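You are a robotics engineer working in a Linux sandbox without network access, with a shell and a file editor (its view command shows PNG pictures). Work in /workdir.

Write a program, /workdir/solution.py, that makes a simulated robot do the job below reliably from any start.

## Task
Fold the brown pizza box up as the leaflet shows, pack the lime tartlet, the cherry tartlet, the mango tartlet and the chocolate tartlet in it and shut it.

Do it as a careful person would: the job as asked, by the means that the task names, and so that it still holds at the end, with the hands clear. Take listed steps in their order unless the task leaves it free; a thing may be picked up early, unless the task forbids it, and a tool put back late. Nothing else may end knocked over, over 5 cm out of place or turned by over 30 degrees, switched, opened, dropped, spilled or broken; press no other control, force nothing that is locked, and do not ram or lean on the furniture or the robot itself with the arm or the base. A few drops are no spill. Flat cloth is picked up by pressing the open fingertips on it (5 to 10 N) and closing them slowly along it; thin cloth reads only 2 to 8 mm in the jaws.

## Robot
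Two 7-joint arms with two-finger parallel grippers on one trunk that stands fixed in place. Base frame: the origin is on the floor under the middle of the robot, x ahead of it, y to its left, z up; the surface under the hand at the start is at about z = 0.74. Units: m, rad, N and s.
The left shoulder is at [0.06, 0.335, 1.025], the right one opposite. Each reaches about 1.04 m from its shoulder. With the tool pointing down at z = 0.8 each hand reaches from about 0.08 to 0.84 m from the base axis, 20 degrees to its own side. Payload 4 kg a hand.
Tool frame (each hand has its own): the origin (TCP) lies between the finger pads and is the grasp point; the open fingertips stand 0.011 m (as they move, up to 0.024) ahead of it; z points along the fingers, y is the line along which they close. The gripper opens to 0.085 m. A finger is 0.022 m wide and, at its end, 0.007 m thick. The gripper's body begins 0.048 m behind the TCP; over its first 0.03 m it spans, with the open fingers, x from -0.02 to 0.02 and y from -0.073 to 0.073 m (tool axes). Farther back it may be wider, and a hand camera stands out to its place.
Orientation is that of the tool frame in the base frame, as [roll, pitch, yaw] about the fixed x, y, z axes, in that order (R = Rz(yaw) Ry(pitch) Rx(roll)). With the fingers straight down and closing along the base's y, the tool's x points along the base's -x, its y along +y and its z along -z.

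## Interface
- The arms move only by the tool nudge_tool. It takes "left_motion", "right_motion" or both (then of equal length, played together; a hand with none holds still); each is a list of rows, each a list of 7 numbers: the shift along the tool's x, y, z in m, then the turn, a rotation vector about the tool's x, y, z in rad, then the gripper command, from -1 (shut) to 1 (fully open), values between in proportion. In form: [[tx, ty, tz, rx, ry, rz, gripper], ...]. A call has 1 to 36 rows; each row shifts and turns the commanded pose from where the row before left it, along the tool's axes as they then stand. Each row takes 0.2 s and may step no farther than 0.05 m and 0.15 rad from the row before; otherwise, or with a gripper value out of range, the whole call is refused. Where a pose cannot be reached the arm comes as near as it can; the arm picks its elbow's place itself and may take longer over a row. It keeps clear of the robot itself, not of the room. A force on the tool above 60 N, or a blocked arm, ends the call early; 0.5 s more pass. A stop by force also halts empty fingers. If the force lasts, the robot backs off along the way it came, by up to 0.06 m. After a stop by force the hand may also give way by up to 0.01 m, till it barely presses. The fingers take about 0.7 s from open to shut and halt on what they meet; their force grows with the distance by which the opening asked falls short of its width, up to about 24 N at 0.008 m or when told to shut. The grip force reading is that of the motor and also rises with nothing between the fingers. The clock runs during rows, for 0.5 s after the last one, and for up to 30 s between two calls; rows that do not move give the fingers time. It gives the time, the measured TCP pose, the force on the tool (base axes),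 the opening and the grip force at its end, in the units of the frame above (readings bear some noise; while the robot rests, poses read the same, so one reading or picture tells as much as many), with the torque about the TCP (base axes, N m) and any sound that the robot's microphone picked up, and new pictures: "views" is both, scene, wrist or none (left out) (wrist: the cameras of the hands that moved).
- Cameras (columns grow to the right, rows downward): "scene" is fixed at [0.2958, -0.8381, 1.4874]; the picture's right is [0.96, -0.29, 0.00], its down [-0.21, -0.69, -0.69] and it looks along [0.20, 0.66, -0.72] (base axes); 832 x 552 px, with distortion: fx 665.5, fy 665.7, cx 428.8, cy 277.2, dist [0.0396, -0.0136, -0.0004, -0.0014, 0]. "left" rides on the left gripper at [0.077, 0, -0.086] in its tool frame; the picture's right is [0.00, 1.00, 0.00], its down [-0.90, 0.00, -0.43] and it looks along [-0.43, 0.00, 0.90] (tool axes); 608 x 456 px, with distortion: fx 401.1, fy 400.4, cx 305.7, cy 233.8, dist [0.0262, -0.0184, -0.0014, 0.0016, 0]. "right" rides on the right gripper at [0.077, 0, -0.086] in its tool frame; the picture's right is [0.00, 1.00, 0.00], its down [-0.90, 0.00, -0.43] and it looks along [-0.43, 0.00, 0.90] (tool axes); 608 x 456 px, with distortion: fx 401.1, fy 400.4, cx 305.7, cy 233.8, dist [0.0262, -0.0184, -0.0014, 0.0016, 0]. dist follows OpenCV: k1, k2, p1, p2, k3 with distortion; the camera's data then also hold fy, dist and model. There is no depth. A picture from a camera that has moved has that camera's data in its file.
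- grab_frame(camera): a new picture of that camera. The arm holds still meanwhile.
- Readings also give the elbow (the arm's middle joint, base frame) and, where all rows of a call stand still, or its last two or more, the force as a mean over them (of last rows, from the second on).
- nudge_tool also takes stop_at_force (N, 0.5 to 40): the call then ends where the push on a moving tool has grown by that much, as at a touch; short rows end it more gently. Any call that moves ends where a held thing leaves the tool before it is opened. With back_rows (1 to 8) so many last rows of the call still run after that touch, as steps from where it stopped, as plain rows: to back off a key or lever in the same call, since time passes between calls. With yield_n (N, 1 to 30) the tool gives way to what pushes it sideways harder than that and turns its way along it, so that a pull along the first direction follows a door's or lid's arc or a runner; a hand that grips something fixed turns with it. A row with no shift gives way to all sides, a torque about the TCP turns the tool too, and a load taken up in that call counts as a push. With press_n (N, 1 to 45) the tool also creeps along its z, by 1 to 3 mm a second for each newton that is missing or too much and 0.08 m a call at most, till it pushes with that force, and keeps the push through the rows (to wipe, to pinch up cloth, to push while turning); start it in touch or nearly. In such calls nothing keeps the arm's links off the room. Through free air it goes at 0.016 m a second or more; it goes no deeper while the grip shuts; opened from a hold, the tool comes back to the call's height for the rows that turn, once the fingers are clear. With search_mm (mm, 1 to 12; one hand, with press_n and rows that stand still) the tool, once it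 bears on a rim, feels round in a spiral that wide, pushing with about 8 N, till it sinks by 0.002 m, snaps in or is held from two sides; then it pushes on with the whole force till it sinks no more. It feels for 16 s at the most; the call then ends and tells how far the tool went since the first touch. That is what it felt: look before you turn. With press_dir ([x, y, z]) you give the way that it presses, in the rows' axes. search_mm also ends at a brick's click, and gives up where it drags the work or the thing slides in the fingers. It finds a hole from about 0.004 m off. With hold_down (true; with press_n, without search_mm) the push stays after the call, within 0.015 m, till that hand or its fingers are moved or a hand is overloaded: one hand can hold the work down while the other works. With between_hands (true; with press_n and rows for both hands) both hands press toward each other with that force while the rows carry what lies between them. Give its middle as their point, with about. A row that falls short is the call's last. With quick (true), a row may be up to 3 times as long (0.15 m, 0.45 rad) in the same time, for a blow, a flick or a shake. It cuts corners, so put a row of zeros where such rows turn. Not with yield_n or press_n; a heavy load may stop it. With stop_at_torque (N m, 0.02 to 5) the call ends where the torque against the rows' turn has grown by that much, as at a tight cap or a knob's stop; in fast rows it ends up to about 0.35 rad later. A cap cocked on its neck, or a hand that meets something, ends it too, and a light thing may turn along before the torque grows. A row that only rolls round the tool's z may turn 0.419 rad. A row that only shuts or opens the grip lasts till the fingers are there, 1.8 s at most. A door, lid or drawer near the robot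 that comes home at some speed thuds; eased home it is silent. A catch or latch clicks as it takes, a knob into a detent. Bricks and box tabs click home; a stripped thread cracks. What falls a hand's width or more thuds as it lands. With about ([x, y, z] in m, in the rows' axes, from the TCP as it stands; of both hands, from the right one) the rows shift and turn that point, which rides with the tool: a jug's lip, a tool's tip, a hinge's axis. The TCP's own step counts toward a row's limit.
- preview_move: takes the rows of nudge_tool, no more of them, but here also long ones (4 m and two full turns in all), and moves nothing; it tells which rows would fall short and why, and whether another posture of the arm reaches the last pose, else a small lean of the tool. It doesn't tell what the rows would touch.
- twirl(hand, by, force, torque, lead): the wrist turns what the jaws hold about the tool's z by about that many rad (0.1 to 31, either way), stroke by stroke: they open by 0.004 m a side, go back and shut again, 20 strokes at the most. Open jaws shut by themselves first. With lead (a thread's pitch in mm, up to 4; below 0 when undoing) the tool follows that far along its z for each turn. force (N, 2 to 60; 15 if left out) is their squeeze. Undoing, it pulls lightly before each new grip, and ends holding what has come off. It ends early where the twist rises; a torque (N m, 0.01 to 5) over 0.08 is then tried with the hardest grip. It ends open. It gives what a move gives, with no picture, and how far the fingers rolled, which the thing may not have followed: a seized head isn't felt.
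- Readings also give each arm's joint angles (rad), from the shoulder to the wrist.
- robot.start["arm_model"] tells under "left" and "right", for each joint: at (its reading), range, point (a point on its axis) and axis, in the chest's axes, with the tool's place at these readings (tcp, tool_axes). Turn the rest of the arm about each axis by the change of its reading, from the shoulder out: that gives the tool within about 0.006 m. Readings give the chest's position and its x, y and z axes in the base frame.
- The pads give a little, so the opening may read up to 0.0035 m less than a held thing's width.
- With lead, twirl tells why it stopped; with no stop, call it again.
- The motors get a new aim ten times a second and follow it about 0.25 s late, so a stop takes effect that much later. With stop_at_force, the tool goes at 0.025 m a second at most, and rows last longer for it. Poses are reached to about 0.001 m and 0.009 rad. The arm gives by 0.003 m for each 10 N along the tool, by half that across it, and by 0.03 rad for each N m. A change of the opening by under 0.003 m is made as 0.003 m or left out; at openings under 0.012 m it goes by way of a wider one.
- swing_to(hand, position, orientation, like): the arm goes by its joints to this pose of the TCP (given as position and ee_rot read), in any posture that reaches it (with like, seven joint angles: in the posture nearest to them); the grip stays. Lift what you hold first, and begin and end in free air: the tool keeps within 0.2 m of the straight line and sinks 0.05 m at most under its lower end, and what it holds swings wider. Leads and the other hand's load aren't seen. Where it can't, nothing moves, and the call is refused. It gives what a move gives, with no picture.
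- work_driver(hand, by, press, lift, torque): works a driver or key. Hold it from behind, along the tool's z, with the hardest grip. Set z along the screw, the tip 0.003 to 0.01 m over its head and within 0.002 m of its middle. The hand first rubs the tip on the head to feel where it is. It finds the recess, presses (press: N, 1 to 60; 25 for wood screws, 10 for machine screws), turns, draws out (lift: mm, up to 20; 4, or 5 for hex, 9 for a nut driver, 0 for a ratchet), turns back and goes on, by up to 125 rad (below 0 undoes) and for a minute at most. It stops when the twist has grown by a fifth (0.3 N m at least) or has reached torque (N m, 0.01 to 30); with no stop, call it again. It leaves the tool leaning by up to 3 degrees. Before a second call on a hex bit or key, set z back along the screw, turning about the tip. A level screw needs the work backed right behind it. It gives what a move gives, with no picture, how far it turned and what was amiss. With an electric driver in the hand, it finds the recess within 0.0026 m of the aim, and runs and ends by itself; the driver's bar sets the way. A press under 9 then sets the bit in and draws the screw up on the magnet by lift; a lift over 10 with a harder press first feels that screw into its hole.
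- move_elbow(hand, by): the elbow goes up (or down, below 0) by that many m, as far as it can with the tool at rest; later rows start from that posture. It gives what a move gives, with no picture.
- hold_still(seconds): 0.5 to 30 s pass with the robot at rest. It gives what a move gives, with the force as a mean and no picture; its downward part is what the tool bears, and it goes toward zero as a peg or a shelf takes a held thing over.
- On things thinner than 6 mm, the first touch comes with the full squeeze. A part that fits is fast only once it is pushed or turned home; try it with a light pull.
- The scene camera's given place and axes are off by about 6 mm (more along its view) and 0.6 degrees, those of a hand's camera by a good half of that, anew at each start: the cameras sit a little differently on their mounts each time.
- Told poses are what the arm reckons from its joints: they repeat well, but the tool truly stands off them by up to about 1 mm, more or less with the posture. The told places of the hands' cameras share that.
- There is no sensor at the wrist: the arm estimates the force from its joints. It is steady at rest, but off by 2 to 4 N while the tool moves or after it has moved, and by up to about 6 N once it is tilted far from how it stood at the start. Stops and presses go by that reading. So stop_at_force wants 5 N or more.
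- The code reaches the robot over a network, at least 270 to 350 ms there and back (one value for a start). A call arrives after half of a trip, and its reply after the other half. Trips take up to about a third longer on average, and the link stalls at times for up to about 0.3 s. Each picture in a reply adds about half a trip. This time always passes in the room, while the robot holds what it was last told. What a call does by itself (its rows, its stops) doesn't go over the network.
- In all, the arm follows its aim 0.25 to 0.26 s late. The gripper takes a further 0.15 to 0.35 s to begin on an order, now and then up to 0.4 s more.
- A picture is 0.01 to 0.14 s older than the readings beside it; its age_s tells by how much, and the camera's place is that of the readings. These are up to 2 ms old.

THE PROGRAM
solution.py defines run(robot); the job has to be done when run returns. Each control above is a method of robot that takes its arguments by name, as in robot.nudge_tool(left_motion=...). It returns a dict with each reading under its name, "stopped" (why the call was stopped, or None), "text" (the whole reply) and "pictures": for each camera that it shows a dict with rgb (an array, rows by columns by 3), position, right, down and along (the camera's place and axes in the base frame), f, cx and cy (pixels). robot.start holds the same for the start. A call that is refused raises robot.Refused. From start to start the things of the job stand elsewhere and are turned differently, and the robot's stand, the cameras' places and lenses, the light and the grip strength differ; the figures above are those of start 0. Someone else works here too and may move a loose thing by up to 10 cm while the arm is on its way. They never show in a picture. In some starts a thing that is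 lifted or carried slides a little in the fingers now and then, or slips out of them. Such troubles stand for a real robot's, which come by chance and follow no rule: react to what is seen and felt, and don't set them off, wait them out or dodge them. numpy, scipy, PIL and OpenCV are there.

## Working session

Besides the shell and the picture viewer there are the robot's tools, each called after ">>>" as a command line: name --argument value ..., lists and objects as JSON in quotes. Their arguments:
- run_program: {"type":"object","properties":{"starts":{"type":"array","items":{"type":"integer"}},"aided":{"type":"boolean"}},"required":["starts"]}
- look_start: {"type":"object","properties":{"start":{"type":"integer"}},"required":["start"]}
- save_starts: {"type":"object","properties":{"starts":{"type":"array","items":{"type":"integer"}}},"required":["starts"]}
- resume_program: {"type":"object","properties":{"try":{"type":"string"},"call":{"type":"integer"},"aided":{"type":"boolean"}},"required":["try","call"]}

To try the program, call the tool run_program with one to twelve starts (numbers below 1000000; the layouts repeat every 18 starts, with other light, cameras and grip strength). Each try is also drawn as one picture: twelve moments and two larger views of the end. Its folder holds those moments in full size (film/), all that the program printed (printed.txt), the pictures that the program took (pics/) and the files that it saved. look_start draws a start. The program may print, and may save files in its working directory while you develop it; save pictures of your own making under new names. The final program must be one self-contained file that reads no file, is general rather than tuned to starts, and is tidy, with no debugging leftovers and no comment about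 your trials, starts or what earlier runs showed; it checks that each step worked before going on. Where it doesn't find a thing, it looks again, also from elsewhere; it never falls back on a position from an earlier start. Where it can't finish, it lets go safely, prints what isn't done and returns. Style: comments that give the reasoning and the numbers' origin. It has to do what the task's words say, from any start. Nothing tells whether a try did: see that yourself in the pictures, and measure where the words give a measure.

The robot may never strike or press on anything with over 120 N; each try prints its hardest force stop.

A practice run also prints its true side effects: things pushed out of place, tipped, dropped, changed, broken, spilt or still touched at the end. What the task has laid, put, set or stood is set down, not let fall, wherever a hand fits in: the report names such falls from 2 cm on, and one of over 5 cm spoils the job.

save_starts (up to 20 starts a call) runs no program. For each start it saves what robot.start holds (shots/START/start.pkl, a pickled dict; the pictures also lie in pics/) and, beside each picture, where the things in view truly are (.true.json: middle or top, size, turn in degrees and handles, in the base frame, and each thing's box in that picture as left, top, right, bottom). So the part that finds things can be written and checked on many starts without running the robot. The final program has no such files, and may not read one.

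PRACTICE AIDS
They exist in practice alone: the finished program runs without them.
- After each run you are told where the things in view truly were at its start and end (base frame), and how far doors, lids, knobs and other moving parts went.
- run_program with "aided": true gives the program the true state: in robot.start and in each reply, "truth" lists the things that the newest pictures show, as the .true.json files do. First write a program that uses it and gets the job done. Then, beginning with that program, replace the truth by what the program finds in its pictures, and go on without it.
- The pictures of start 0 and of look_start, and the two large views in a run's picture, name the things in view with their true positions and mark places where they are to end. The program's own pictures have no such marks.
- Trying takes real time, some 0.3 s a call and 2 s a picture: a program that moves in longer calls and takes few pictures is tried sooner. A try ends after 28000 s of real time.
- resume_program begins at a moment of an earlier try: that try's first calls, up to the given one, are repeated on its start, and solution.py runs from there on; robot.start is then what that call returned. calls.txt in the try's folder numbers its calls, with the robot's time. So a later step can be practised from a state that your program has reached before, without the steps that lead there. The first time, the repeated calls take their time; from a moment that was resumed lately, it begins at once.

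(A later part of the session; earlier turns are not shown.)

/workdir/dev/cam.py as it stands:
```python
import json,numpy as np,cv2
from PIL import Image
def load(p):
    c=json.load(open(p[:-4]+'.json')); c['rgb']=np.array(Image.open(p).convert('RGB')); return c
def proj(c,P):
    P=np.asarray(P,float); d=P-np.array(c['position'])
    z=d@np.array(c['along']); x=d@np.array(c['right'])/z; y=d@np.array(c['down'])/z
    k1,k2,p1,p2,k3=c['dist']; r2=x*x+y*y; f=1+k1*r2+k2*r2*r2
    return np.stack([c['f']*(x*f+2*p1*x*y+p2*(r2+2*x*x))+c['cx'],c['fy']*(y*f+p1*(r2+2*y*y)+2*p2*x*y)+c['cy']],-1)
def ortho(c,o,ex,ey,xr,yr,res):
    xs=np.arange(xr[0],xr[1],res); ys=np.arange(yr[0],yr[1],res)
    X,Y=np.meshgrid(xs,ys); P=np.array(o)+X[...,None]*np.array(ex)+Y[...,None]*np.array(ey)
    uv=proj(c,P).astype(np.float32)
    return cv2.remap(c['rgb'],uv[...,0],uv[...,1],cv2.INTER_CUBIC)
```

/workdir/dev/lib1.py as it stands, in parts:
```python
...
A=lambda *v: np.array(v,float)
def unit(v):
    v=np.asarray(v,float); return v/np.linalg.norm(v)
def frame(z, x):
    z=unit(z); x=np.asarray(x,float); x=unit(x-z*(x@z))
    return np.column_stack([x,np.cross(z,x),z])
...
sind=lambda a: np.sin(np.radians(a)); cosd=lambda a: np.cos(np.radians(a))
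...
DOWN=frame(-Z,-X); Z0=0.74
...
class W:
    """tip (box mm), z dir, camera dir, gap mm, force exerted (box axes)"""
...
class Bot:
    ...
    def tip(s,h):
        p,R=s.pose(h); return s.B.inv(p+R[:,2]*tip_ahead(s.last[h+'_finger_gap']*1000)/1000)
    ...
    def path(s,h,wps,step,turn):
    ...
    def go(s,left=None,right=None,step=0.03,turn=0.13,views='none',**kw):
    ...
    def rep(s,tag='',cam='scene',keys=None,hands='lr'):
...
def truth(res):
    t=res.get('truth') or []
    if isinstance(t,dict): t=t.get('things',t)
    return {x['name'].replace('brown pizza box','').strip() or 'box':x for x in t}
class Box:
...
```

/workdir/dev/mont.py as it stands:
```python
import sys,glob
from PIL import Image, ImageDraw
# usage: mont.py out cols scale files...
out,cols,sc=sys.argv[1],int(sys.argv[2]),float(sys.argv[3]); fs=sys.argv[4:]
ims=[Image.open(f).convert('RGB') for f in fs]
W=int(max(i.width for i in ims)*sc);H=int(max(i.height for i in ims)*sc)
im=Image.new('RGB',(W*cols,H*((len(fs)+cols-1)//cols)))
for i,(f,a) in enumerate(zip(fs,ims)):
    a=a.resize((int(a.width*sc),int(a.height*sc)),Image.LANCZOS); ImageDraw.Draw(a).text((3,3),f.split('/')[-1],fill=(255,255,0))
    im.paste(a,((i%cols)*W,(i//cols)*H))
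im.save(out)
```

```bash
cd /workdir; cat > dev/e8.py <<'E'
def hold(b,h,at,lean,cam,f):
    z=unit(-Z-lean); R=frame(z,cam); up=11*abs(R[2,0])+5*abs(R[2,1])
    return [W(A(*at,100),z,cam,0),W(A(*at,2.6+up+8)),W(A(*at,2.6+up),n=2),W(f=f,n=3)]
def main(robot):
    b=Bot(robot,Box(truth(robot.start)))
    u=-X; H=A(-91.4,0,1.3); L=43.3
    def rad(t): return cosd(t)*u+sind(t)*Z
    def tan(t): return -sind(t)*u+cosd(t)*Z
    def corner(t): return H+L*rad(t)-1.3*tan(t)
    def at(C,lam=0,d=0,f=None,n=None):
        z=-Z*cosd(lam)-u*sind(lam); nn=-u*cosd(lam)+Z*sind(lam)
        return W(C+d*z-11*nn,z,u,0,f,n)
    b.go(left=[W(A(10,100,200),-Z,-Y,0)]+hold(b,'left',(0,0),0.35*X,X,None)[:2],right=[W(corner(0)+18*u+100*Z,-Z,-X,0),W(corner(0)+18*u+8*Z)])
    b.go(left=hold(b,'left',(0,0),0.35*X,X,A(-5,0,-25))[2:],right=[at(corner(0)+5*u,f=A(0,0,-2),n=3)])
    N=13
    T=lambda t:min(8,0.8+0.55*t)
    b.go(right=[at(corner(0),n=2,f=-2*Z),W(f=-N*u-2*Z,n=3)]+[at(corner(t),f=-N*rad(t)+T(t)*tan(t)) for t in (0,1,2,3,3)]); b.rep('lift3',hands='r')
    b.go(right=[at(corner(1.5),f=-N*u,n=2),at(corner(1.5)+2*u,n=3)]); b.rep('off',hands='r')
    b.go(right=[at(corner(0)+2*u,f=-2*Z,n=2),at(corner(0),f=-2*Z),W(f=-N*u-2*Z,n=3)]); b.rep('bite',hands='r')
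    for ts in ([1.3,2,4,6,8],[10,12,14],[16,18,20],[23,26,30]):
        b.go(right=[at(corner(t),min(20,1.2*(t-1.3)),1,f=-np.interp(t,[8,20,30],[N,9,4])*rad(t)+T(t)*tan(t)) for t in ts]); b.rep(f'lift{ts[-1]}',hands='r')
    for ts in ([35,40,45,50,55,60],[65,70,75,80,85,90]):
        b.go(right=[at(corner(t),np.interp(t,[45,80],[20,0]),np.interp(t,[30,55],[1,10]),f=8*tan(t)) for t in ts]); b.rep(f'push{ts[-1]}',hands='r')
    b.go(right=[at(corner(55),0,5,n=4)]); b.rep('off',hands='r')
    for top in (100,110,120):
        b.go(right=[at(H+34*rad(t)-1.3*tan(t),f=9*tan(t)) for t in np.arange(75,top+1,5)]); b.rep(f'push{top}',hands='r')
        b.go(right=[at(corner(60),0,5,n=4)]); b.rep('off',hands='r')
    robot.hold_still(seconds=20); b.rep('20s')
E
cat dev/lib1.py dev/e8.py > solution.py
```

```text
(no output)
```

>>> run_program --starts '[1]' --aided true

```text
start 1: the program ran to its end; ended at 69 s after 36 calls; force stops 0; side effects: pie box is still touched; picture: runs/022_start1/film.png
truly, at the start (base frame, m): brown pizza box middle [0.507, -0.097, 0.741], turned 6.0 degrees; lime tartlet middle [0.431, 0.328, 0.755], turned 153.0 degrees; brown pizza box inside top [0.507, -0.095, 0.743], turned 6.0 degrees; cherry tartlet middle [0.34, -0.35, 0.755], turned 63.0 degrees; mango tartlet middle [0.617, 0.35, 0.755], turned -73.0 degrees; chocolate tartlet middle [0.653, -0.421, 0.755], turned 80.0 degrees; brown pizza box front wall middle [0.52, -0.215, 0.741], turned to -0.0 degrees (shut 90.0, open 0.0); brown pizza box wall top middle [0.522, -0.239, 0.741], turned to 0.0 degrees (shut 90.0, open 0.0); brown pizza box inner wall middle [0.525, -0.264, 0.741], turned to 0.0 degrees (shut 90.0, open 0.0); brown pizza box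 left front ear middle [0.407, -0.228, 0.741], turned to -0.0 degrees (shut 90.0, open 0.0); brown pizza box right front ear middle [0.632, -0.205, 0.741], turned to -0.0 degrees (shut 90.0, open 0.0); brown pizza box left side middle [0.395, -0.109, 0.741], turned to 0.0 degrees (shut 90.0, open 0.0); brown pizza box right side middle [0.62, -0.085, 0.741], turned to 0.0 degrees (shut 90.0, open 0.0); brown pizza box lid middle [0.483, 0.133, 0.741], turned to 0.0 degrees (shut 90.0, open 0.0); brown pizza box left lid wing middle [0.38, 0.125, 0.741], turned to 0.0 degrees (shut 90.0, open 0.0); brown pizza box lid flap middle [0.472, 0.241, 0.741], turned to 0.0 degrees (shut 90.0, open 0.0)
truly, at the end (base frame, m): brown pizza box middle [0.508, -0.097, 0.741], turned 6.0 degrees; lime tartlet middle [0.431, 0.328, 0.755], turned 153.0 degrees; brown pizza box inside top [0.508, -0.095, 0.743], turned 6.0 degrees; cherry tartlet middle [0.34, -0.35, 0.755], turned 63.0 degrees; mango tartlet middle [0.617, 0.35, 0.755], turned -73.0 degrees; chocolate tartlet middle [0.653, -0.421, 0.755], turned 80.0 degrees; brown pizza box left side middle [0.409, -0.108, 0.761], turned to 66.0 degrees (shut 90.0, open 0.0); brown pizza box right side middle [0.621, -0.085, 0.742], turned to 0.1 degrees (shut 90.0, open 0.0); brown pizza box back wall middle [0.496, 0.021, 0.741], turned to 0.1 degrees (shut 90.0, open 0.0); brown pizza box front wall middle [0.521, -0.215, 0.741], turned to 0.0 degrees (shut 90.0, open 0.0); brown pizza box left back ear middle [0.396, 0.009, 0.761], turned to 0.0 degrees (shut 90.0, open 0.0); brown pizza box left front ear middle [0.421, -0.227, 0.761], turned to -0.0 degrees (shut 90.0, open 0.0); brown pizza box wall top middle [0.523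, -0.239, 0.742], turned to -0.0 degrees (shut 90.0, open 0.0); brown pizza box right back ear middle [0.608, 0.032, 0.742], turned to 0.1 degrees (shut 90.0, open 0.0); brown pizza box right front ear middle [0.633, -0.205, 0.742], turned to -0.0 degrees (shut 90.0, open 0.0); brown pizza box inner wall middle [0.526, -0.264, 0.742], turned to -0.0 degrees (shut 90.0, open 0.0)
truly, parts that move: brown pizza box front wall turns from 90 (shut) to 0 (open) degrees: -0 at the start, -0 to -0 on the way, 0 at the end; brown pizza box wall top turns from 90 (shut) to 0 (open) degrees: 0 at the start, 0 to 0 on the way, -0 at the end; brown pizza box inner wall turns from 90 (shut) to 0 (open) degrees: 0 at the start, 0 to 0 on the way, -0 at the end; brown pizza box left front ear turns from 90 (shut) to 0 (open) degrees: -0 at the start, -0 to -0 on the way, -0 at the end; brown pizza box right front ear turns from 90 (shut) to 0 (open) degrees: -0 at the start, -0 to -0 on the way, -0 at the end; brown pizza box left side turns from 90 (shut) to 0 (open) degrees: 0 at the start, 0 to 123.6 on the way, 66 at the end; brown pizza box right side turns from 90 (shut) to 0 (open) degrees: 0 at the start, 0 to 0.1 on the way, 0.1 at the end; brown pizza box lid turns from 90 (shut) to 0 (open) degrees: 0 at the start, 0 to 0 on the way, 0 at the end
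[3] lift3 |r [-145.     0.2    1.5] F[13.  -1.5  0.8] ls=2.1 box[ 1.  -0.1] 6.0
[5] off |r [-147.6   -0.1    0.8] F[-0.2  0.   0.4]  box[ 1.  -0.1] 6.0
[7] bite |r [-145.3   -0.2    0. ] F[11.4  0.6 -2. ]  box[ 1.  -0.1] 6.0
[9] lift8 |r [-143.9   -0.2    3.4] F[11.5  0.4  2.1] ls=7.3 box[ 1.  -0.1] 6.0
[11] lift14 |r [-142.6   -0.2    6.9] F[9.6 0.  3.4] ls=13.6 box[ 2.  -0.2] 6.0
[13] lift20 |r [-141.3   -0.1   10. ] F[ 8.1 -0.7  2.6] ls=19.1 box[ 2.  -0.2] 6.0
[15] lift30 |r [-138.3   -0.2   17.3] F[ 6.5 -0.2  3.8] ls=29.7 box[ 2.  -0.2] 6.0
[17] push60 |r [-121.    -0.7   28.3] F[ 7.1  1.2 -0.5] ls=61.6 box[ 2.  -0.2] 6.0
[19] push90 |r [-102.2   -0.3   35.8] F[ 6.1  1.  -0.4] ls=91.3 box[ 2.  -0.2] 6.0
[21] off |r [-127.6   -0.6   30.7] F[ 0.4  1.5 -0.2] ls=53.9 box[ 2.  -0.2] 6.0
[23] push100 |r [-94.5   0.7  36.1] F[ 5.3  0.3 -2.3] ls=103.4 box[ 2.  -0.2] 6.0
[25] off |r [-125.2   -0.3   33. ] F[ 0.1  0.8 -0.4] ls=57.9 box[ 2.  -0.2] 6.0
[27] push110 |r [-88.2   0.1  34.1] F[ 3.6 -0.3 -3. ] ls=113.8 box[ 2.  -0.2] 6.0
[29] off |r [-124.1   -0.7   33.4] F[ 0.1  1.1 -0.9] ls=59.9 box[ 2.  -0.2] 6.0
[31] push120 |r [-83.   -0.2  31.5] F[ 4.8  0.1 -2.3] ls=123.6 box[ 2.  -0.2] 6.0
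[33] off |r [-124.5   -1.1   33.8] F[-0.1  0.5  0.3] ls=66.1 box[ 2.  -0.2] 6.0
[34] 20s |l [0.5 0.2 5.2] F[ -6.   -0.3 -23.3] |r [-124.5   -1.1   33.8] F[-0.1  0.5  0.3] ls=66.0 box[ 1.  -0.1] 6.0
```

```bash
cd /workdir
python3 - <<'E'
s=open('/workdir/dev/e8.py').read()
i=s.index("    for ts in ([1.3")
s=s[:i]+'''    b.go(right=[at(corner(t),min(20,1.2*(t-1.3)),1,f=-np.interp(t,[8,20,30],[N,9,4])*rad(t)+T(t)*tan(t)) for t in [1.3,2,4,6,8,10,12,14,16,18,20,23,26,30]]
      +[at(corner(t),np.interp(t,[45,80],[20,0]),np.interp(t,[30,55],[1,10]),f=7*tan(t)) for t in range(35,75,5)])
    for top,wait in ((90,0),(90,10),(120,0),(135,0),(150,0),(160,0),(170,0),(180,0)):
        b.go(right=[at(corner(60),0,10,n=2)]+[at(H+34*rad(t)-1.3*tan(t),f=7*tan(t)) for t in np.arange(80,top+1,5)])
        if wait: robot.hold_still(seconds=wait)
        b.rep(f'push{top}',hands='r')
        b.go(right=[at(H+34*rad(t)-1.3*tan(t)) for t in np.arange(top,80,-7)]+[at(corner(60),0,10,n=3),at(corner(30),0,5,n=3)]); b.rep('off',hands='')
    robot.hold_still(seconds=20); b.rep('20s',hands='')
'''
s=s.replace("; b.rep('lift3',hands='r')","").replace("; b.rep('off',hands='r')","").replace("; b.rep('bite',hands='r')","")
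open('/workdir/dev/e9.py','w').write(s)
E
cat dev/lib1.py dev/e9.py > solution.py
```

```text
(no output)
```

>>> run_program --starts '[1]' --aided true

```text
start 1: the program ran to its end; ended at 121 s after 41 calls; force stops 0; side effects: pie box is still touched; picture: runs/023_start1/film.png
truly, at the start (base frame, m): brown pizza box middle [0.507, -0.097, 0.741], turned 6.0 degrees; lime tartlet middle [0.431, 0.328, 0.755], turned 153.0 degrees; brown pizza box inside top [0.507, -0.095, 0.743], turned 6.0 degrees; cherry tartlet middle [0.34, -0.35, 0.755], turned 63.0 degrees; mango tartlet middle [0.617, 0.35, 0.755], turned -73.0 degrees; chocolate tartlet middle [0.653, -0.421, 0.755], turned 80.0 degrees; brown pizza box front wall middle [0.52, -0.215, 0.741], turned to -0.0 degrees (shut 90.0, open 0.0); brown pizza box wall top middle [0.522, -0.239, 0.741], turned to 0.0 degrees (shut 90.0, open 0.0); brown pizza box inner wall middle [0.525, -0.264, 0.741], turned to 0.0 degrees (shut 90.0, open 0.0); brown pizza box left front ear middle [0.407, -0.228, 0.741], turned to -0.0 degrees (shut 90.0, open 0.0); brown pizza box right front ear middle [0.632, -0.205, 0.741], turned to -0.0 degrees (shut 90.0, open 0.0); brown pizza box left side middle [0.395, -0.109, 0.741], turned to 0.0 degrees (shut 90.0, open 0.0); brown pizza box right side middle [0.62, -0.085, 0.741], turned to 0.0 degrees (shut 90.0, open 0.0); brown pizza box lid middle [0.483, 0.133, 0.741], turned to 0.0 degrees (shut 90.0, open 0.0); brown pizza box left lid wing middle [0.38, 0.125, 0.741], turned to 0.0 degrees (shut 90.0, open 0.0); brown pizza box lid flap middle [0.472, 0.241, 0.741], turned to 0.0 degrees (shut 90.0, open 0.0)
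truly, at the end (base frame, m): brown pizza box middle [0.509, -0.097, 0.741], turned 6.0 degrees; lime tartlet middle [0.431, 0.328, 0.755], turned 153.0 degrees; brown pizza box inside top [0.508, -0.095, 0.743], turned 6.0 degrees; cherry tartlet middle [0.34, -0.35, 0.755], turned 63.0 degrees; mango tartlet middle [0.617, 0.35, 0.755], turned -73.0 degrees; chocolate tartlet middle [0.653, -0.421, 0.755], turned 80.0 degrees; brown pizza box left side middle [0.419, -0.106, 0.763], turned to 94.4 degrees (shut 90.0, open 0.0); brown pizza box right side middle [0.621, -0.085, 0.742], turned to 0.1 degrees (shut 90.0, open 0.0); brown pizza box left front ear middle [0.413, -0.22, 0.764], turned to -42.3 degrees (shut 90.0, open 0.0); brown pizza box left back ear middle [0.392, 0.003, 0.764], turned to -42.3 degrees (shut 90.0, open 0.0); brown pizza box back wall middle [0.497, 0.021, 0.742], turned to 0.2 degrees (shut 90.0, open 0.0); brown pizza box front wall middle [0.521, -0.214, 0.742], turned to 0.0 degrees (shut 90.0, open 0.0); brown pizza box wall top middle [0.523, -0.239, 0.742], turned to -0.0 degrees (shut 90.0, open 0.0); brown pizza box right back ear middle [0.609, 0.032, 0.742], turned to 0.1 degrees (shut 90.0, open 0.0); brown pizza box right front ear middle [0.633, -0.205, 0.742], turned to -0.0 degrees (shut 90.0, open 0.0); brown pizza box inner wall middle [0.526, -0.264, 0.742], turned to -0.0 degrees (shut 90.0, open 0.0)
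truly, parts that move: brown pizza box front wall turns from 90 (shut) to 0 (open) degrees: -0 at the start, -0 to -0 on the way, 0 at the end; brown pizza box wall top turns from 90 (shut) to 0 (open) degrees: 0 at the start, 0 to 0 on the way, -0 at the end; brown pizza box inner wall turns from 90 (shut) to 0 (open) degrees: 0 at the start, 0 to 0 on the way, -0 at the end; brown pizza box left front ear turns from 90 (shut) to 0 (open) degrees: -0 at the start, -78.9 to -0 on the way, -42.3 at the end; brown pizza box right front ear turns from 90 (shut) to 0 (open) degrees: -0 at the start, -0 to -0 on the way, -0 at the end; brown pizza box left side turns from 90 (shut) to 0 (open) degrees: 0 at the start, 0 to 161.7 on the way, 94.4 at the end; brown pizza box right side turns from 90 (shut) to 0 (open) degrees: 0 at the start, 0 to 0.1 on the way, 0.1 at the end; brown pizza box lid turns from 90 (shut) to 0 (open) degrees: 0 at the start, 0 to 0 on the way, 0 at the end
[7] push90 |r [-98.2   0.4  43.9] F[  3.5   2.9 -18.6] ls=93.4 box[ 2.  -0.2] 6.0
[9] off ls=36.3 box[ 2.  -0.2] 6.0
[11] push90 |r [-101.     0.2   36.2] F[ 5.5  1.6 -1.3] ls=91.9 box[ 2.  -0.2] 6.0
[13] off ls=52.8 box[ 2.  -0.2] 6.0
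[15] push120 |r [-84.2  -0.1  32.2] F[ 5.   0.7 -2.9] ls=120.3 box[ 2.  -0.2] 6.0
[17] off ls=62.9 box[ 2.  -0.2] 6.0
[19] push135 |r [-77.2   0.2  26.9] F[ 4.8  0.6 -4.6] ls=135.1 box[ 2.  -0.2] 6.0
[21] off ls=72.1 box[ 2.  -0.2] 6.0
[23] push150 |r [-74.1   0.2  22.9] F[  9.3   1.  -14.5] ls=143.8 lbe=-19.3 lfe=-19.3 box[ 2.  -0.2] 6.0
[25] off ls=79.8 lfe=-8.1 lbe=-8.0 box[ 2.  -0.2] 6.0
[27] push160 |r [-71.6  -0.8  20.1] F[ 11.8   0.7 -20.7] ls=151.4 lfe=-43.6 lbe=-43.6 box[ 2.  -0.2] 6.0
[29] off ls=86.2 lfe=-29.8 lbe=-29.8 box[ 2.  -0.2] 6.0
[31] push170 |r [-68.6  -0.9  13.7] F[  6.7   1.2 -19.3] ls=160.6 lfe=-77.6 lbe=-77.5 box[ 2.  -0.2] 6.0
[33] off ls=91.3 lfe=-38.6 lbe=-38.6 box[ 2.  -0.2] 6.0
[35] push180 |r [-68.7  -1.6  12.9] F[ 10.    3.2 -32. ] ls=161.6 lfe=-78.8 lbe=-78.8 box[ 2.  -0.2] 6.0
[37] off ls=94.5 lfe=-42.3 lbe=-42.3 box[ 2.  -0.2] 6.0
[38] 20s ls=94.4 lfe=-42.3 lbe=-42.3 box[ 2.  -0.2] 6.0
```

```bash
cd /workdir
python3 - <<'E'
s=open('/workdir/dev/e9.py').read()
i=s.index("    for top,wait")
s=s[:i]+'''    first=True
    for top,wait in ((90,0),(90,0),(90,5),(90,30),(130,0),(130,0),(130,0),(130,10),(130,30),(130,90)):
        b.go(right=([] if first else [at(corner(t),0,10,f=3*tan(t)) for t in (45,55,65,75)])+[at(H+34*rad(t)-1.3*tan(t),f=7*tan(t)) for t in np.arange(80,top+1,5)]); first=False
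        while wait>0: robot.hold_still(seconds=min(30,wait)); wait-=30
        b.go(right=[W()]); b.rep(f'push{top}',hands='r')
        b.go(right=[at(H+34*rad(t)-1.3*tan(t)) for t in np.arange(top,80,-7)]+[at(corner(t),0,10) for t in range(75,25,-5)]); b.rep('off',hands='')
'''
open('/workdir/dev/e10.py','w').write(s)
E
cat dev/lib1.py dev/e10.py > solution.py
```

```text
(no output)
```

>>> run_program --starts '[1]' --aided true

```text
start 1: the program ran to its end; ended at 283 s after 63 calls; force stops 0; side effects: pie box is still touched; picture: runs/024_start1/film.png
truly, at the start (base frame, m): brown pizza box middle [0.507, -0.097, 0.741], turned 6.0 degrees; lime tartlet middle [0.431, 0.328, 0.755], turned 153.0 degrees; brown pizza box inside top [0.507, -0.095, 0.743], turned 6.0 degrees; cherry tartlet middle [0.34, -0.35, 0.755], turned 63.0 degrees; mango tartlet middle [0.617, 0.35, 0.755], turned -73.0 degrees; chocolate tartlet middle [0.653, -0.421, 0.755], turned 80.0 degrees; brown pizza box front wall middle [0.52, -0.215, 0.741], turned to -0.0 degrees (shut 90.0, open 0.0); brown pizza box wall top middle [0.522, -0.239, 0.741], turned to 0.0 degrees (shut 90.0, open 0.0); brown pizza box inner wall middle [0.525, -0.264, 0.741], turned to 0.0 degrees (shut 90.0, open 0.0); brown pizza box left front ear middle [0.407, -0.228, 0.741], turned to -0.0 degrees (shut 90.0, open 0.0); brown pizza box right front ear middle [0.632, -0.205, 0.741], turned to -0.0 degrees (shut 90.0, open 0.0); brown pizza box left side middle [0.395, -0.109, 0.741], turned to 0.0 degrees (shut 90.0, open 0.0); brown pizza box right side middle [0.62, -0.085, 0.741], turned to 0.0 degrees (shut 90.0, open 0.0); brown pizza box lid middle [0.483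, 0.133, 0.741], turned to 0.0 degrees (shut 90.0, open 0.0); brown pizza box left lid wing middle [0.38, 0.125, 0.741], turned to 0.0 degrees (shut 90.0, open 0.0); brown pizza box lid flap middle [0.472, 0.241, 0.741], turned to 0.0 degrees (shut 90.0, open 0.0)
truly, at the end (base frame, m): brown pizza box middle [0.508, -0.097, 0.741], turned 6.0 degrees; lime tartlet middle [0.431, 0.328, 0.755], turned 153.0 degrees; brown pizza box inside top [0.508, -0.095, 0.743], turned 6.0 degrees; cherry tartlet middle [0.34, -0.35, 0.755], turned 63.0 degrees; mango tartlet middle [0.617, 0.35, 0.755], turned -73.0 degrees; chocolate tartlet middle [0.653, -0.421, 0.755], turned 80.0 degrees; brown pizza box left side middle [0.413, -0.107, 0.763], turned to 79.7 degrees (shut 90.0, open 0.0); brown pizza box right side middle [0.621, -0.086, 0.742], turned to 0.1 degrees (shut 90.0, open 0.0); brown pizza box back wall middle [0.496, 0.021, 0.741], turned to 0.1 degrees (shut 90.0, open 0.0); brown pizza box front wall middle [0.52, -0.215, 0.741], turned to 0.0 degrees (shut 90.0, open 0.0); brown pizza box left back ear middle [0.401, 0.01, 0.762], turned to -0.1 degrees (shut 90.0, open 0.0); brown pizza box left front ear middle [0.426, -0.227, 0.763], turned to -0.0 degrees (shut 90.0, open 0.0); brown pizza box wall top middle [0.523, -0.24, 0.742], turned to -0.0 degrees (shut 90.0, open 0.0); brown pizza box right back ear middle [0.608, 0.031, 0.742], turned to 0.2 degrees (shut 90.0, open 0.0); brown pizza box right front ear middle [0.633, -0.205, 0.742], turned to -0.0 degrees (shut 90.0, open 0.0); brown pizza box inner wall middle [0.525, -0.264, 0.742], turned to -0.0 degrees (shut 90.0, open 0.0)
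truly, parts that move: brown pizza box front wall turns from 90 (shut) to 0 (open) degrees: -0 at the start, -0 to -0 on the way, 0 at the end; brown pizza box wall top turns from 90 (shut) to 0 (open) degrees: 0 at the start, 0 to 0 on the way, -0 at the end; brown pizza box inner wall turns from 90 (shut) to 0 (open) degrees: 0 at the start, 0 to 0 on the way, -0 at the end; brown pizza box left front ear turns from 90 (shut) to 0 (open) degrees: -0 at the start, -0 to -0 on the way, -0 at the end; brown pizza box right front ear turns from 90 (shut) to 0 (open) degrees: -0 at the start, -0 to -0 on the way, -0 at the end; brown pizza box left side turns from 90 (shut) to 0 (open) degrees: 0 at the start, 0 to 134 on the way, 79.7 at the end; brown pizza box right side turns from 90 (shut) to 0 (open) degrees: 0 at the start, 0 to 0.1 on the way, 0.1 at the end; brown pizza box lid turns from 90 (shut) to 0 (open) degrees: 0 at the start, 0 to 0 on the way, 0 at the end
[8] push90 |r [-102.     0.1   36. ] F[ 5.4  0.5 -2.9] ls=90.9 box[ 2.  -0.2] 6.0
[10] off ls=47.8 box[ 2.  -0.2] 6.0
[13] push90 |r [-101.2    0.5   35.8] F[ 5.9 -0.3  0. ] ls=92.2 box[ 2.  -0.2] 6.0
[15] off ls=51.1 box[ 2.  -0.2] 6.0
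[18] push90 |r [-100.8    0.3   36. ] F[ 5.4  1.8 -0.1] ls=92.9 box[ 2.  -0.2] 6.0
[20] off ls=53.8 box[ 2.  -0.2] 6.0
[23] push90 |r [-100.7    0.7   35.7] F[ 5.8  0.1 -0.6] ls=93.5 box[ 2.  -0.2] 6.0
[25] off ls=54.3 box[ 2.  -0.2] 6.0
[28] push130 |r [-79.2   0.6  28.2] F[ 3.9  0.4 -2.9] ls=132.0 box[ 2.  -0.2] 6.0
[30] off ls=71.8 box[ 2.  -0.2] 6.0
[33] push130 |r [-78.9   0.8  27.9] F[ 3.6 -0.9 -2.4] ls=132.3 box[ 2.  -0.2] 6.0
[35] off ls=75.8 box[ 2.  -0.2] 6.0
[38] push130 |r [-77.9   0.8  27.6] F[ 3.7 -0.9 -2.2] ls=134.0 box[ 2.  -0.2] 6.0
[40] off ls=78.1 box[ 2.  -0.2] 6.0
[43] push130 |r [-78.1   0.4  27.5] F[ 3.6  0.1 -2.7] ls=134.0 box[ 1.  -0.1] 6.0
[45] off ls=79.7 box[ 1.  -0.1] 6.0
[48] push130 |r [-78.1   0.4  27.9] F[ 3.   0.9 -2.6] ls=133.5 box[ 1.  -0.1] 6.0
[50] off ls=79.7 box[ 1.  -0.1] 6.0
[53] push130 |r [-78.1   0.1  27.6] F[ 4.6  0.8 -2.9] ls=134.0 box[ 1.  -0.1] 6.0
[55] off ls=79.7 box[ 1.  -0.1] 6.0
```

```bash
cd /workdir
cat > dev/lay.py <<'E'
import json,glob,numpy as np
np.set_printoptions(precision=0,suppress=True,linewidth=200)
for s in range(18):
    T={}
    for f in glob.glob(f'shots/{s}/pics/*.true.json'):
        for t in json.load(open(f))['things']: T[t['name']]=t
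    b=T['brown pizza box']; c=np.array(b['centre'][:2]); a=np.radians(b['yaw']); ey=np.array([-np.sin(a),np.cos(a)]); ex=np.array([np.cos(a),np.sin(a)]); ex*=np.sign(ex[0])
    M=np.array([ex,ey]); o=f"{s:2d} c{c*1000} {b['yaw']:4.0f} "
    for k in('lime','mango','cherry','chocolate'):
        t=T.get(k+' tartlet'); o+=f" {k[:3]}{M@(np.array(t['centre'][:2])-c)*1000}" if t else f' {k[:3]}?'
    t=T.get('box leaflet')
    if t: o+=f" leaf{np.array(t['centre'])*1000} {t['yaw']} {t['size']} tilt {t.get('tilt')}"
    print(o)
E
python3 dev/lay.py
```

```text
 0 c[473. -71.]  163  lim[ -18. -309.] man[ 189. -326.] che[168. 421.] cho[268. 233.]
 1 c[507. -97.]    6  lim[-31. 431.] man[156. 433.] che[-193. -234.] cho[ 111. -337.]
 2 c[502. -19.]   11  lim[128. 444.] man[204. 349.] che[-174. -334.] cho[ 105. -339.]
 3 c[ 575. -197.]   -5  lim[145. 480.] man[-22. 489.] che[  91. -296.] cho[ 226. -167.]
 4 c[ 507. -144.]   14  lim[208. 352.] man[380. 174.] che[   1. -237.] cho[ 112. -302.]
 5 c[601. 109.]   36  lim[234. 319.] man[308. 151.] che[-230. -380.] cho[-147. -242.]
 6 c[ 609. -133.]    5  lim[-61. 416.] man[134. 386.] che[ -87. -275.] cho[  37. -336.]
 7 c[612. -91.]  -18  lim[-204.  359.] man[ 41. 447.] che[ 102. -304.] cho[ 251. -369.]
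 8 c[ 541. -139.]  -26  lim[-273.  346.] man[-170.  461.] che[ 104. -292.] cho[ 207. -269.]
 9 c[576.  66.]   13  lim[ 53. 413.] man[249. 357.] che[   3. -372.] cho[ 105. -296.]
10 c[609. -37.]   21  lim[169. 362.] man[308. 225.] che[-147. -218.] cho[ -71. -310.]
11 c[594.  64.]  168  lim[ -48. -324.] man[ 129. -379.] che[-28. 415.] cho[168. 381.]
12 c[578. -32.]  -14  lim[ -8. 429.] man[-216.  293.] che[ -54. -372.] cho[ 129. -398.]
13 c[594.  38.]   21  lim[ 84. 415.] man[264. 214.] che[-208. -338.] cho[ -96. -370.]
14 c[636. -62.]   31  lim[105. 457.] man[290. 282.] che[-118. -260.] cho[  12. -327.]
15 c[645. -53.]   -8  lim[-158.  364.] man[ 23. 427.] che[  14. -330.] cho[ 121. -231.]
16 c[542. -37.]  -16  lim[-194.  146.] man[-21. 425.] che[  -1. -360.] cho[  59. -275.]
17 c[561.   4.]  -19  lim[-150.  239.] man[-208.  362.] che[  87. -469.] cho[ 134. -346.]
```

View /workdir/runs/024_start1/film/08_205s.png

```text
The path /workdir/runs/024_start1/film/08_205s.png does not exist. Please provide a valid path.
```

```bash
cd /workdir; ls runs/024_start1/film; python3 dev/mont.py /tmp/m.png 2 0.8 runs/024_start1/film/08* runs/023_start1/film/08*; grep -l leaflet shots/*/pics/*.true.json | head -30
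```

```text
00_0s.png
01_21s.png
02_31s.png
03_44s.png
04_83s.png
05_92s.png
06_102s.png
07_117s.png
08_139s.png
09_180s.png
10_276s.png
11_283s.png
```

View /tmp/m.png

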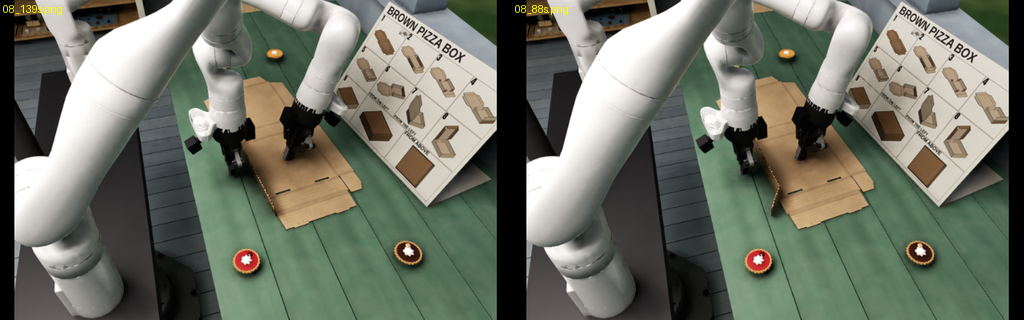

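```bash
cd /workdir; cat > dev/e11.py <<'E'
CAMR=np.column_stack([[0,1,0],[-0.9025,0,-0.4307],[-0.4307,0,0.9025]]); CAMP=np.array([0.077,0,-0.086])
def look_w(b,eye,target,down):
    al=unit(target-eye); d=unit(down-al*(down@al)); R=np.column_stack([np.cross(d,al),d,al])@CAMR.T
    return W(eye-R@CAMP*1000+R[:,2]*23.8,R[:,2],R[:,0],0)
def main(robot):
    b=Bot(robot,Box({'box':{'centre':[0.5,0,0],'yaw':0}}))
    t=A(0,150,150)
    b.go(left=[W(t,-Z,-X,0)],right=[look_w(b,A(-20,-330,400),t+150*Z,-X)],views='wrist'); b.rep('a',cam=None)
    b.go(left=[W(t,-Z,-Y,0)],right=[W()],views='wrist'); b.rep('b',cam=None)
    b.go(left=[W(t,-Z,-Y,40),W(n=4)],right=[W()],views='wrist'); b.rep('c',cam=None)
E
cat dev/lib1.py dev/e11.py > solution.py
```

```text
(no output)
```

>>> run_program --starts '[6]' --aided true

```text
start 6: the program ran to its end; ended at 12 s after 3 calls; force stops 0; side effects: none; picture: runs/025_start6/film.png
truly, at the start (base frame, m): brown pizza box middle [0.609, -0.133, 0.741], turned 5.0 degrees; lime tartlet middle [0.512, 0.276, 0.755], turned 56.0 degrees; brown pizza box inside top [0.609, -0.131, 0.743], turned 5.0 degrees; cherry tartlet middle [0.546, -0.415, 0.755], turned -139.0 degrees; mango tartlet middle [0.709, 0.263, 0.755], turned 47.0 degrees; chocolate tartlet middle [0.675, -0.465, 0.755], turned -177.0 degrees; brown pizza box left front ear middle [0.508, -0.263, 0.741], turned to 0.0 degrees (shut 90.0, open 0.0); brown pizza box inner wall middle [0.625, -0.3, 0.741], turned to 0.0 degrees (shut 90.0, open 0.0); brown pizza box wall top middle [0.623, -0.276, 0.741], turned to 0.0 degrees (shut 90.0, open 0.0); brown pizza box front wall middle [0.62, -0.251, 0.741], turned to -0.0 degrees (shut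 90.0, open 0.0); brown pizza box left side middle [0.497, -0.144, 0.741], turned to 0.0 degrees (shut 90.0, open 0.0); brown pizza box right front ear middle [0.733, -0.242, 0.741], turned to 0.0 degrees (shut 90.0, open 0.0); brown pizza box left lid wing middle [0.484, 0.091, 0.741], turned to 0.0 degrees (shut 90.0, open 0.0); brown pizza box lid middle [0.588, 0.097, 0.741], turned to 0.0 degrees (shut 90.0, open 0.0); brown pizza box lid flap middle [0.578, 0.205, 0.741], turned to 0.0 degrees (shut 90.0, open 0.0); brown pizza box right side middle [0.722, -0.122, 0.741], turned to 0.0 degrees (shut 90.0, open 0.0)
truly, at the end (base frame, m): brown pizza box middle [0.609, -0.133, 0.741], turned 5.0 degrees; lime tartlet middle [0.512, 0.276, 0.755], turned 56.0 degrees; brown pizza box inside top [0.609, -0.131, 0.743], turned 5.0 degrees; cherry tartlet middle [0.546, -0.415, 0.755], turned -139.0 degrees; mango tartlet middle [0.709, 0.263, 0.755], turned 47.0 degrees; chocolate tartlet middle [0.675, -0.465, 0.755], turned -177.0 degrees; brown pizza box left lid wing middle [0.484, 0.091, 0.741], turned to 0.0 degrees (shut 90.0, open 0.0); brown pizza box lid flap middle [0.578, 0.205, 0.741], turned to 0.0 degrees (shut 90.0, open 0.0); brown pizza box lid middle [0.588, 0.097, 0.741], turned to 0.0 degrees (shut 90.0, open 0.0); brown pizza box left back ear middle [0.486, -0.026, 0.741], turned to 0.0 degrees (shut 90.0, open 0.0); brown pizza box back wall middle [0.598, -0.015, 0.741], turned to -0.0 degrees (shut 90.0, open 0.0); brown pizza box right lid wing middle [0.691, 0.11, 0.741], turned to 0.0 degrees (shut 90.0, open 0.0); brown pizza box right back ear middle [0.711, -0.005, 0.741], turned to 0.0 degrees (shut 90.0, open 0.0); brown pizza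 box left side middle [0.497, -0.144, 0.741], turned to 0.0 degrees (shut 90.0, open 0.0); brown pizza box left front ear middle [0.508, -0.263, 0.741], turned to 0.0 degrees (shut 90.0, open 0.0); brown pizza box right side middle [0.722, -0.122, 0.741], turned to 0.0 degrees (shut 90.0, open 0.0)
truly, parts that move: brown pizza box left front ear turns from 90 (shut) to 0 (open) degrees: 0 at the start, 0 to 0 on the way, 0 at the end; brown pizza box inner wall turns from 90 (shut) to 0 (open) degrees: 0 at the start, 0 to 0 on the way, 0 at the end; brown pizza box wall top turns from 90 (shut) to 0 (open) degrees: 0 at the start, 0 to 0 on the way, 0 at the end; brown pizza box front wall turns from 90 (shut) to 0 (open) degrees: -0 at the start, -0 to -0 on the way, -0 at the end; brown pizza box left side turns from 90 (shut) to 0 (open) degrees: 0 at the start, 0 to 0 on the way, 0 at the end; brown pizza box right front ear turns from 90 (shut) to 0 (open) degrees: 0 at the start, 0 to 0 on the way, 0 at the end; brown pizza box left lid wing turns from 90 (shut) to 0 (open) degrees: 0 at the start, 0 to 0 on the way, 0 at the end; brown pizza box lid turns from 90 (shut) to 0 (open) degrees: 0 at the start, 0 to 0 on the way, 0 at the end
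[1] a |l [ -0.6 149.6 150.4] F[0.1 0.3 0.3] |r [ -36.1 -200.2  372.1] F[ 1.3  0.8 -0.4]
[2] b |l [ -0.3 150.1 150.4] F[-0.2 -0.7  1.4] |r [ -36.4 -199.8  372.5] F[1.2 1.6 0.4]
[3] c |l [ -0.1 150.4 151. ] F[-0.1 -0.8  1.2] |r [ -36.4 -199.8  372.5] F[1.1 1.7 0.5]
```

```bash
cd /workdir; ls runs/025_start6/pics; cat > /tmp/o.py <<'E'
import sys; sys.path.insert(0,'dev')
from cam import *
out=[]
for n in ('001','002','003'):
    c=load(f'runs/025_start6/pics/{n}_right.png')
    im=ortho(c,[0.5,0.15,0.89],[1,0,0],[0,0,-1],(-0.13,0.11),(-0.34,0.02),0.0005)
    im=(255*(im/255.)**0.6).astype(np.uint8).copy()
    for x in range(-120,110,20):
        u=int((x+130)*2); cv2.line(im,(u,0),(u,720),(255,0,0) if x==0 else (255,255,0),1) if x%40==0 else None; cv2.putText(im,str(x),(u-10,715),0,0.35,(255,0,0))
    for z in range(0,340,40):
        v=int((340-z)*2); cv2.line(im,(0,v),(480,v),(0,255,255),1); cv2.putText(im,str(z),(0,v),0,0.4,(255,0,0))
    out.append(im)
Image.fromarray(np.hstack(out)).save('/tmp/m.png')
E
python3 /tmp/o.py
```

```text
000_left.json
000_left.png
000_right.json
000_right.png
000_scene.json
000_scene.png
001_left.json
001_left.png
001_right.json
001_right.png
003_left.json
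003_left.png
003_right.json
003_right.png
004_left.json
004_left.png
004_right.json
004_right.pngTraceback (most recent call last):
  File "/tmp/o.py", line 5, in <module>
    c=load(f'runs/025_start6/pics/{n}_right.png')
  File "/workdir/dev/cam.py", line 4, in load
    c=json.load(open(p[:-4]+'.json')); c['rgb']=np.array(Image.open(p).convert('RGB')); return c
                ~~~~^^^^^^^^^^^^^^^^
FileNotFoundError: [Errno 2] No such file or directory: 'runs/025_start6/pics/002_right.json'
```

View /tmp/m.png

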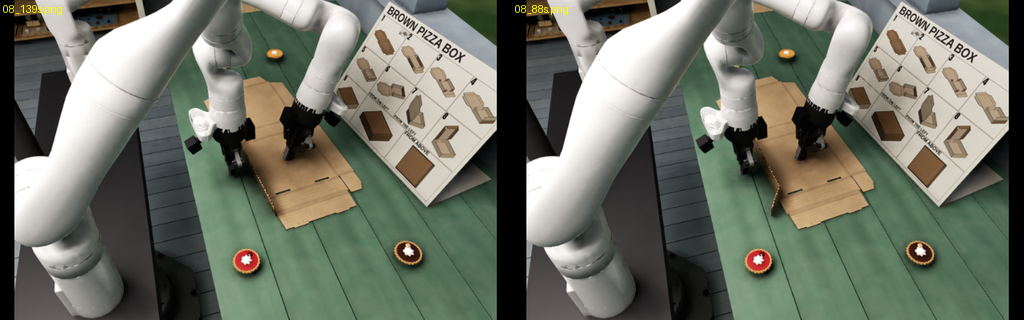

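```bash
cd /workdir; cat runs/025_start6/calls.txt | cut -c1-150; sed -i "s/'001','002','003'/'001','003','004'/" /tmp/o.py; python3 /tmp/o.py
```

```text
1 5.2 s nudge_tool
2 9.0 s nudge_tool
3 11.2 s nudge_tool
```

View /tmp/m.png

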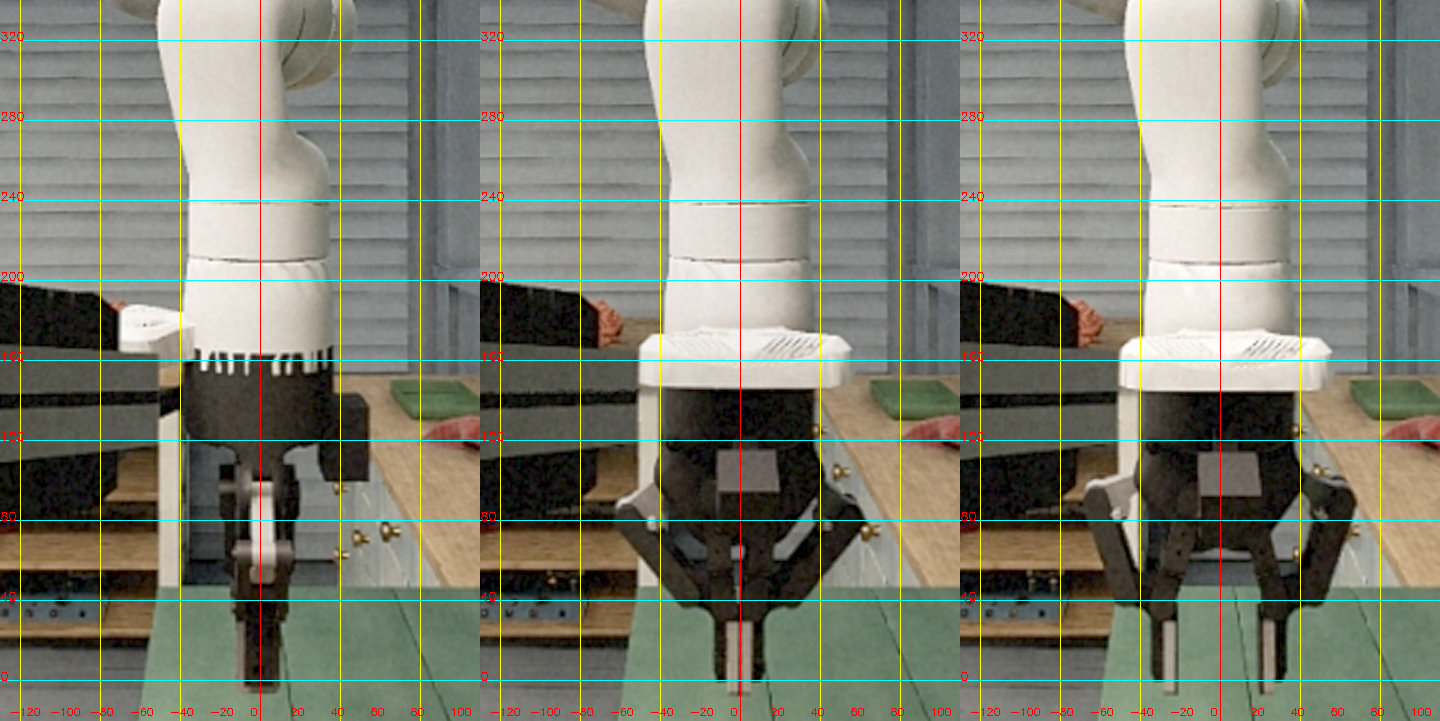

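```bash
cd /workdir
cat > dev/f1.py <<'E'
class Hinge:
    def __init__(s,H,u,L): s.H=np.asarray(H,float); s.u=np.asarray(u,float); s.L=L
    def rad(s,t): return cosd(t)*s.u+sind(t)*Z
    def tan(s,t): return -sind(t)*s.u+cosd(t)*Z
    def at(s,t,lam,d,cam,f=None,n=None,off=0):
        z=-Z*cosd(lam)-s.u*sind(lam); nn=-s.u*cosd(lam)+Z*sind(lam)
        C=s.H+s.L*s.rad(t)-1.3*s.tan(t)+off*s.u
        E=C+d*z if t+lam<90 else C-d*s.rad(t)
        return W(E-11*nn,z,cam,0,f,n)
def hold_path(at,lean,cam,f):
    z=unit(-Z-lean); R=frame(z,cam); up=11*abs(R[2,0])+5*abs(R[2,1])
    return [W(A(*at,90),z,cam,0),W(A(*at,2.6+up+8))],[W(A(*at,2.6+up),n=2),W(f=f,n=3)]
def clear(b,*hands,z=100):
    b.go(**{h:[W(A(*b.tip(h)[:2],b.tip(h)[2]+3),n=2),W(A(*b.tip(h)[:2],z))] for h in hands})
def lift(b,p,h,hg,cam,hold,N=13,Ty=7,lam=20):
    T=lambda t:min(Ty,Ty*(0.1+0.075*t)); u=hg.u; k=43.3/hg.L
    s=hg.at(0,0,0,cam,off=7)
    b.go(**{h:hold[0],p:[W(s.tip+90*Z,s.z,cam,0),W(s.tip+8*Z)]})
    b.go(**{h:hold[1],p:[hg.at(0,0,0,cam,-2*Z,3,off=5)]})
    w=[hg.at(0,0,0,cam,-2*Z,2),W(f=-N*u-2*Z,n=3)]+[hg.at(t*k,0,0,cam,-N*hg.rad(t*k)+T(t*k)*hg.tan(t*k)) for t in (0,1,2,3,3)]
    w+=[hg.at(1.5*k,0,0,cam,-N*u,2),hg.at(1.5*k,0,0,cam,None,3,off=2),hg.at(0,0,0,cam,-2*Z,2,off=2),hg.at(0,0,0,cam,-2*Z),W(f=-N*u-2*Z,n=3)]
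    b.go(**{p:w})
    b.go(**{p:[hg.at(t*k,min(lam,1.2*(t-1.3)),1,cam,-np.interp(t*k,[8,20,30],[N,0.7*N,0.3*N])*hg.rad(t*k)+T(t*k)*hg.tan(t*k)) for t in [1.3,2,4,6,8,10,12,14,16,18,20,23,26,30]]})
    return 30*k
def crease(b,p,hg,cam,t0,top,lam=20,Ty=6):
    b.go(**{p:[hg.at(t,lam,np.interp(t,[t0,t0+25],[1,9]),cam,Ty*hg.tan(t)) for t in [*np.arange(t0+5,top,6),top]]})
    b.r.hold_still(seconds=8); b.calls+=1; b.rep('top')
    b.go(**{p:[hg.at(t,lam,9,cam,Ty*hg.tan(t)*max(0,(t/top-0.6)/0.4)) for t in np.arange(top,0.6*top-15,-8)]})
def ear(b,p,sx,sy,top,side=80):
    # ear frame: hinge foot H, e = along the straight ear, n = inward normal of the side
    H=A(sx*(91.4+22*cosd(side)),sy*93.3,0); e=sy*Y; n=-sx*X
    def at(t,r,z=14):
        d=cosd(t)*e+sind(t)*n; m=-sind(t)*e+cosd(t)*n
        corner=A(11*np.sign(m[0]),9*np.sign(m[1]),0)
        soft=A(11*np.clip(m[0]*4,-1,1),9*np.clip(m[1]*4,-1,1),0)
        return W(H+r*d-1.3*m-soft+z*Z,-Z,-X,0)
    s=at(-15,36)
    b.go(**{p:[W(s.tip+70*Z,-Z,-X,0),s]+[at(t,36) for t in [*np.arange(-5,top,10),top]]})
    b.r.hold_still(seconds=4); b.calls+=1; b.rep('ear',hands=p[0])
    w=[at(t,36) for t in np.arange(top,0.6*top-20,-12)]
    b.go(**{p:w+[W(w[-1].tip+70*Z)]})
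def tray(b,F,L):
    for s,p,h in ((-1,F,L),(1,L,F)):
        hg=Hinge(A(s*91.4,0,1.3),s*X,43.3)
        t=lift(b,p,h,hg,-X,hold_path((-s*30,0),-s*0.27*X,-X,A(s*5,0,-25))); b.rep('lift')
        crease(b,p,hg,-X,t,132); clear(b,p,h); b.rep('side',hands='')
    for sy,p,h,at in ((-1,F,L,(0,130)),(1,L,F,(0,-120))):
        hp=hold_path(at,-sy*0.3*Y,-X,-15*Z)
        b.go(**{h:hp[0]+hp[1],p:[W(A(0,sy*130,100),-Z,-X)]})
        for sx in (-1,1): ear(b,p,sx,sy,140)
        clear(b,h); b.rep('ears',hands='')
E
cat > dev/e12.py <<'E'
def main(robot):
    b=Bot(robot,Box(truth(robot.start))); tray(b,'right','left')
E
cat dev/lib1.py dev/f1.py dev/e12.py > solution.py
```

```text
(no output)
```

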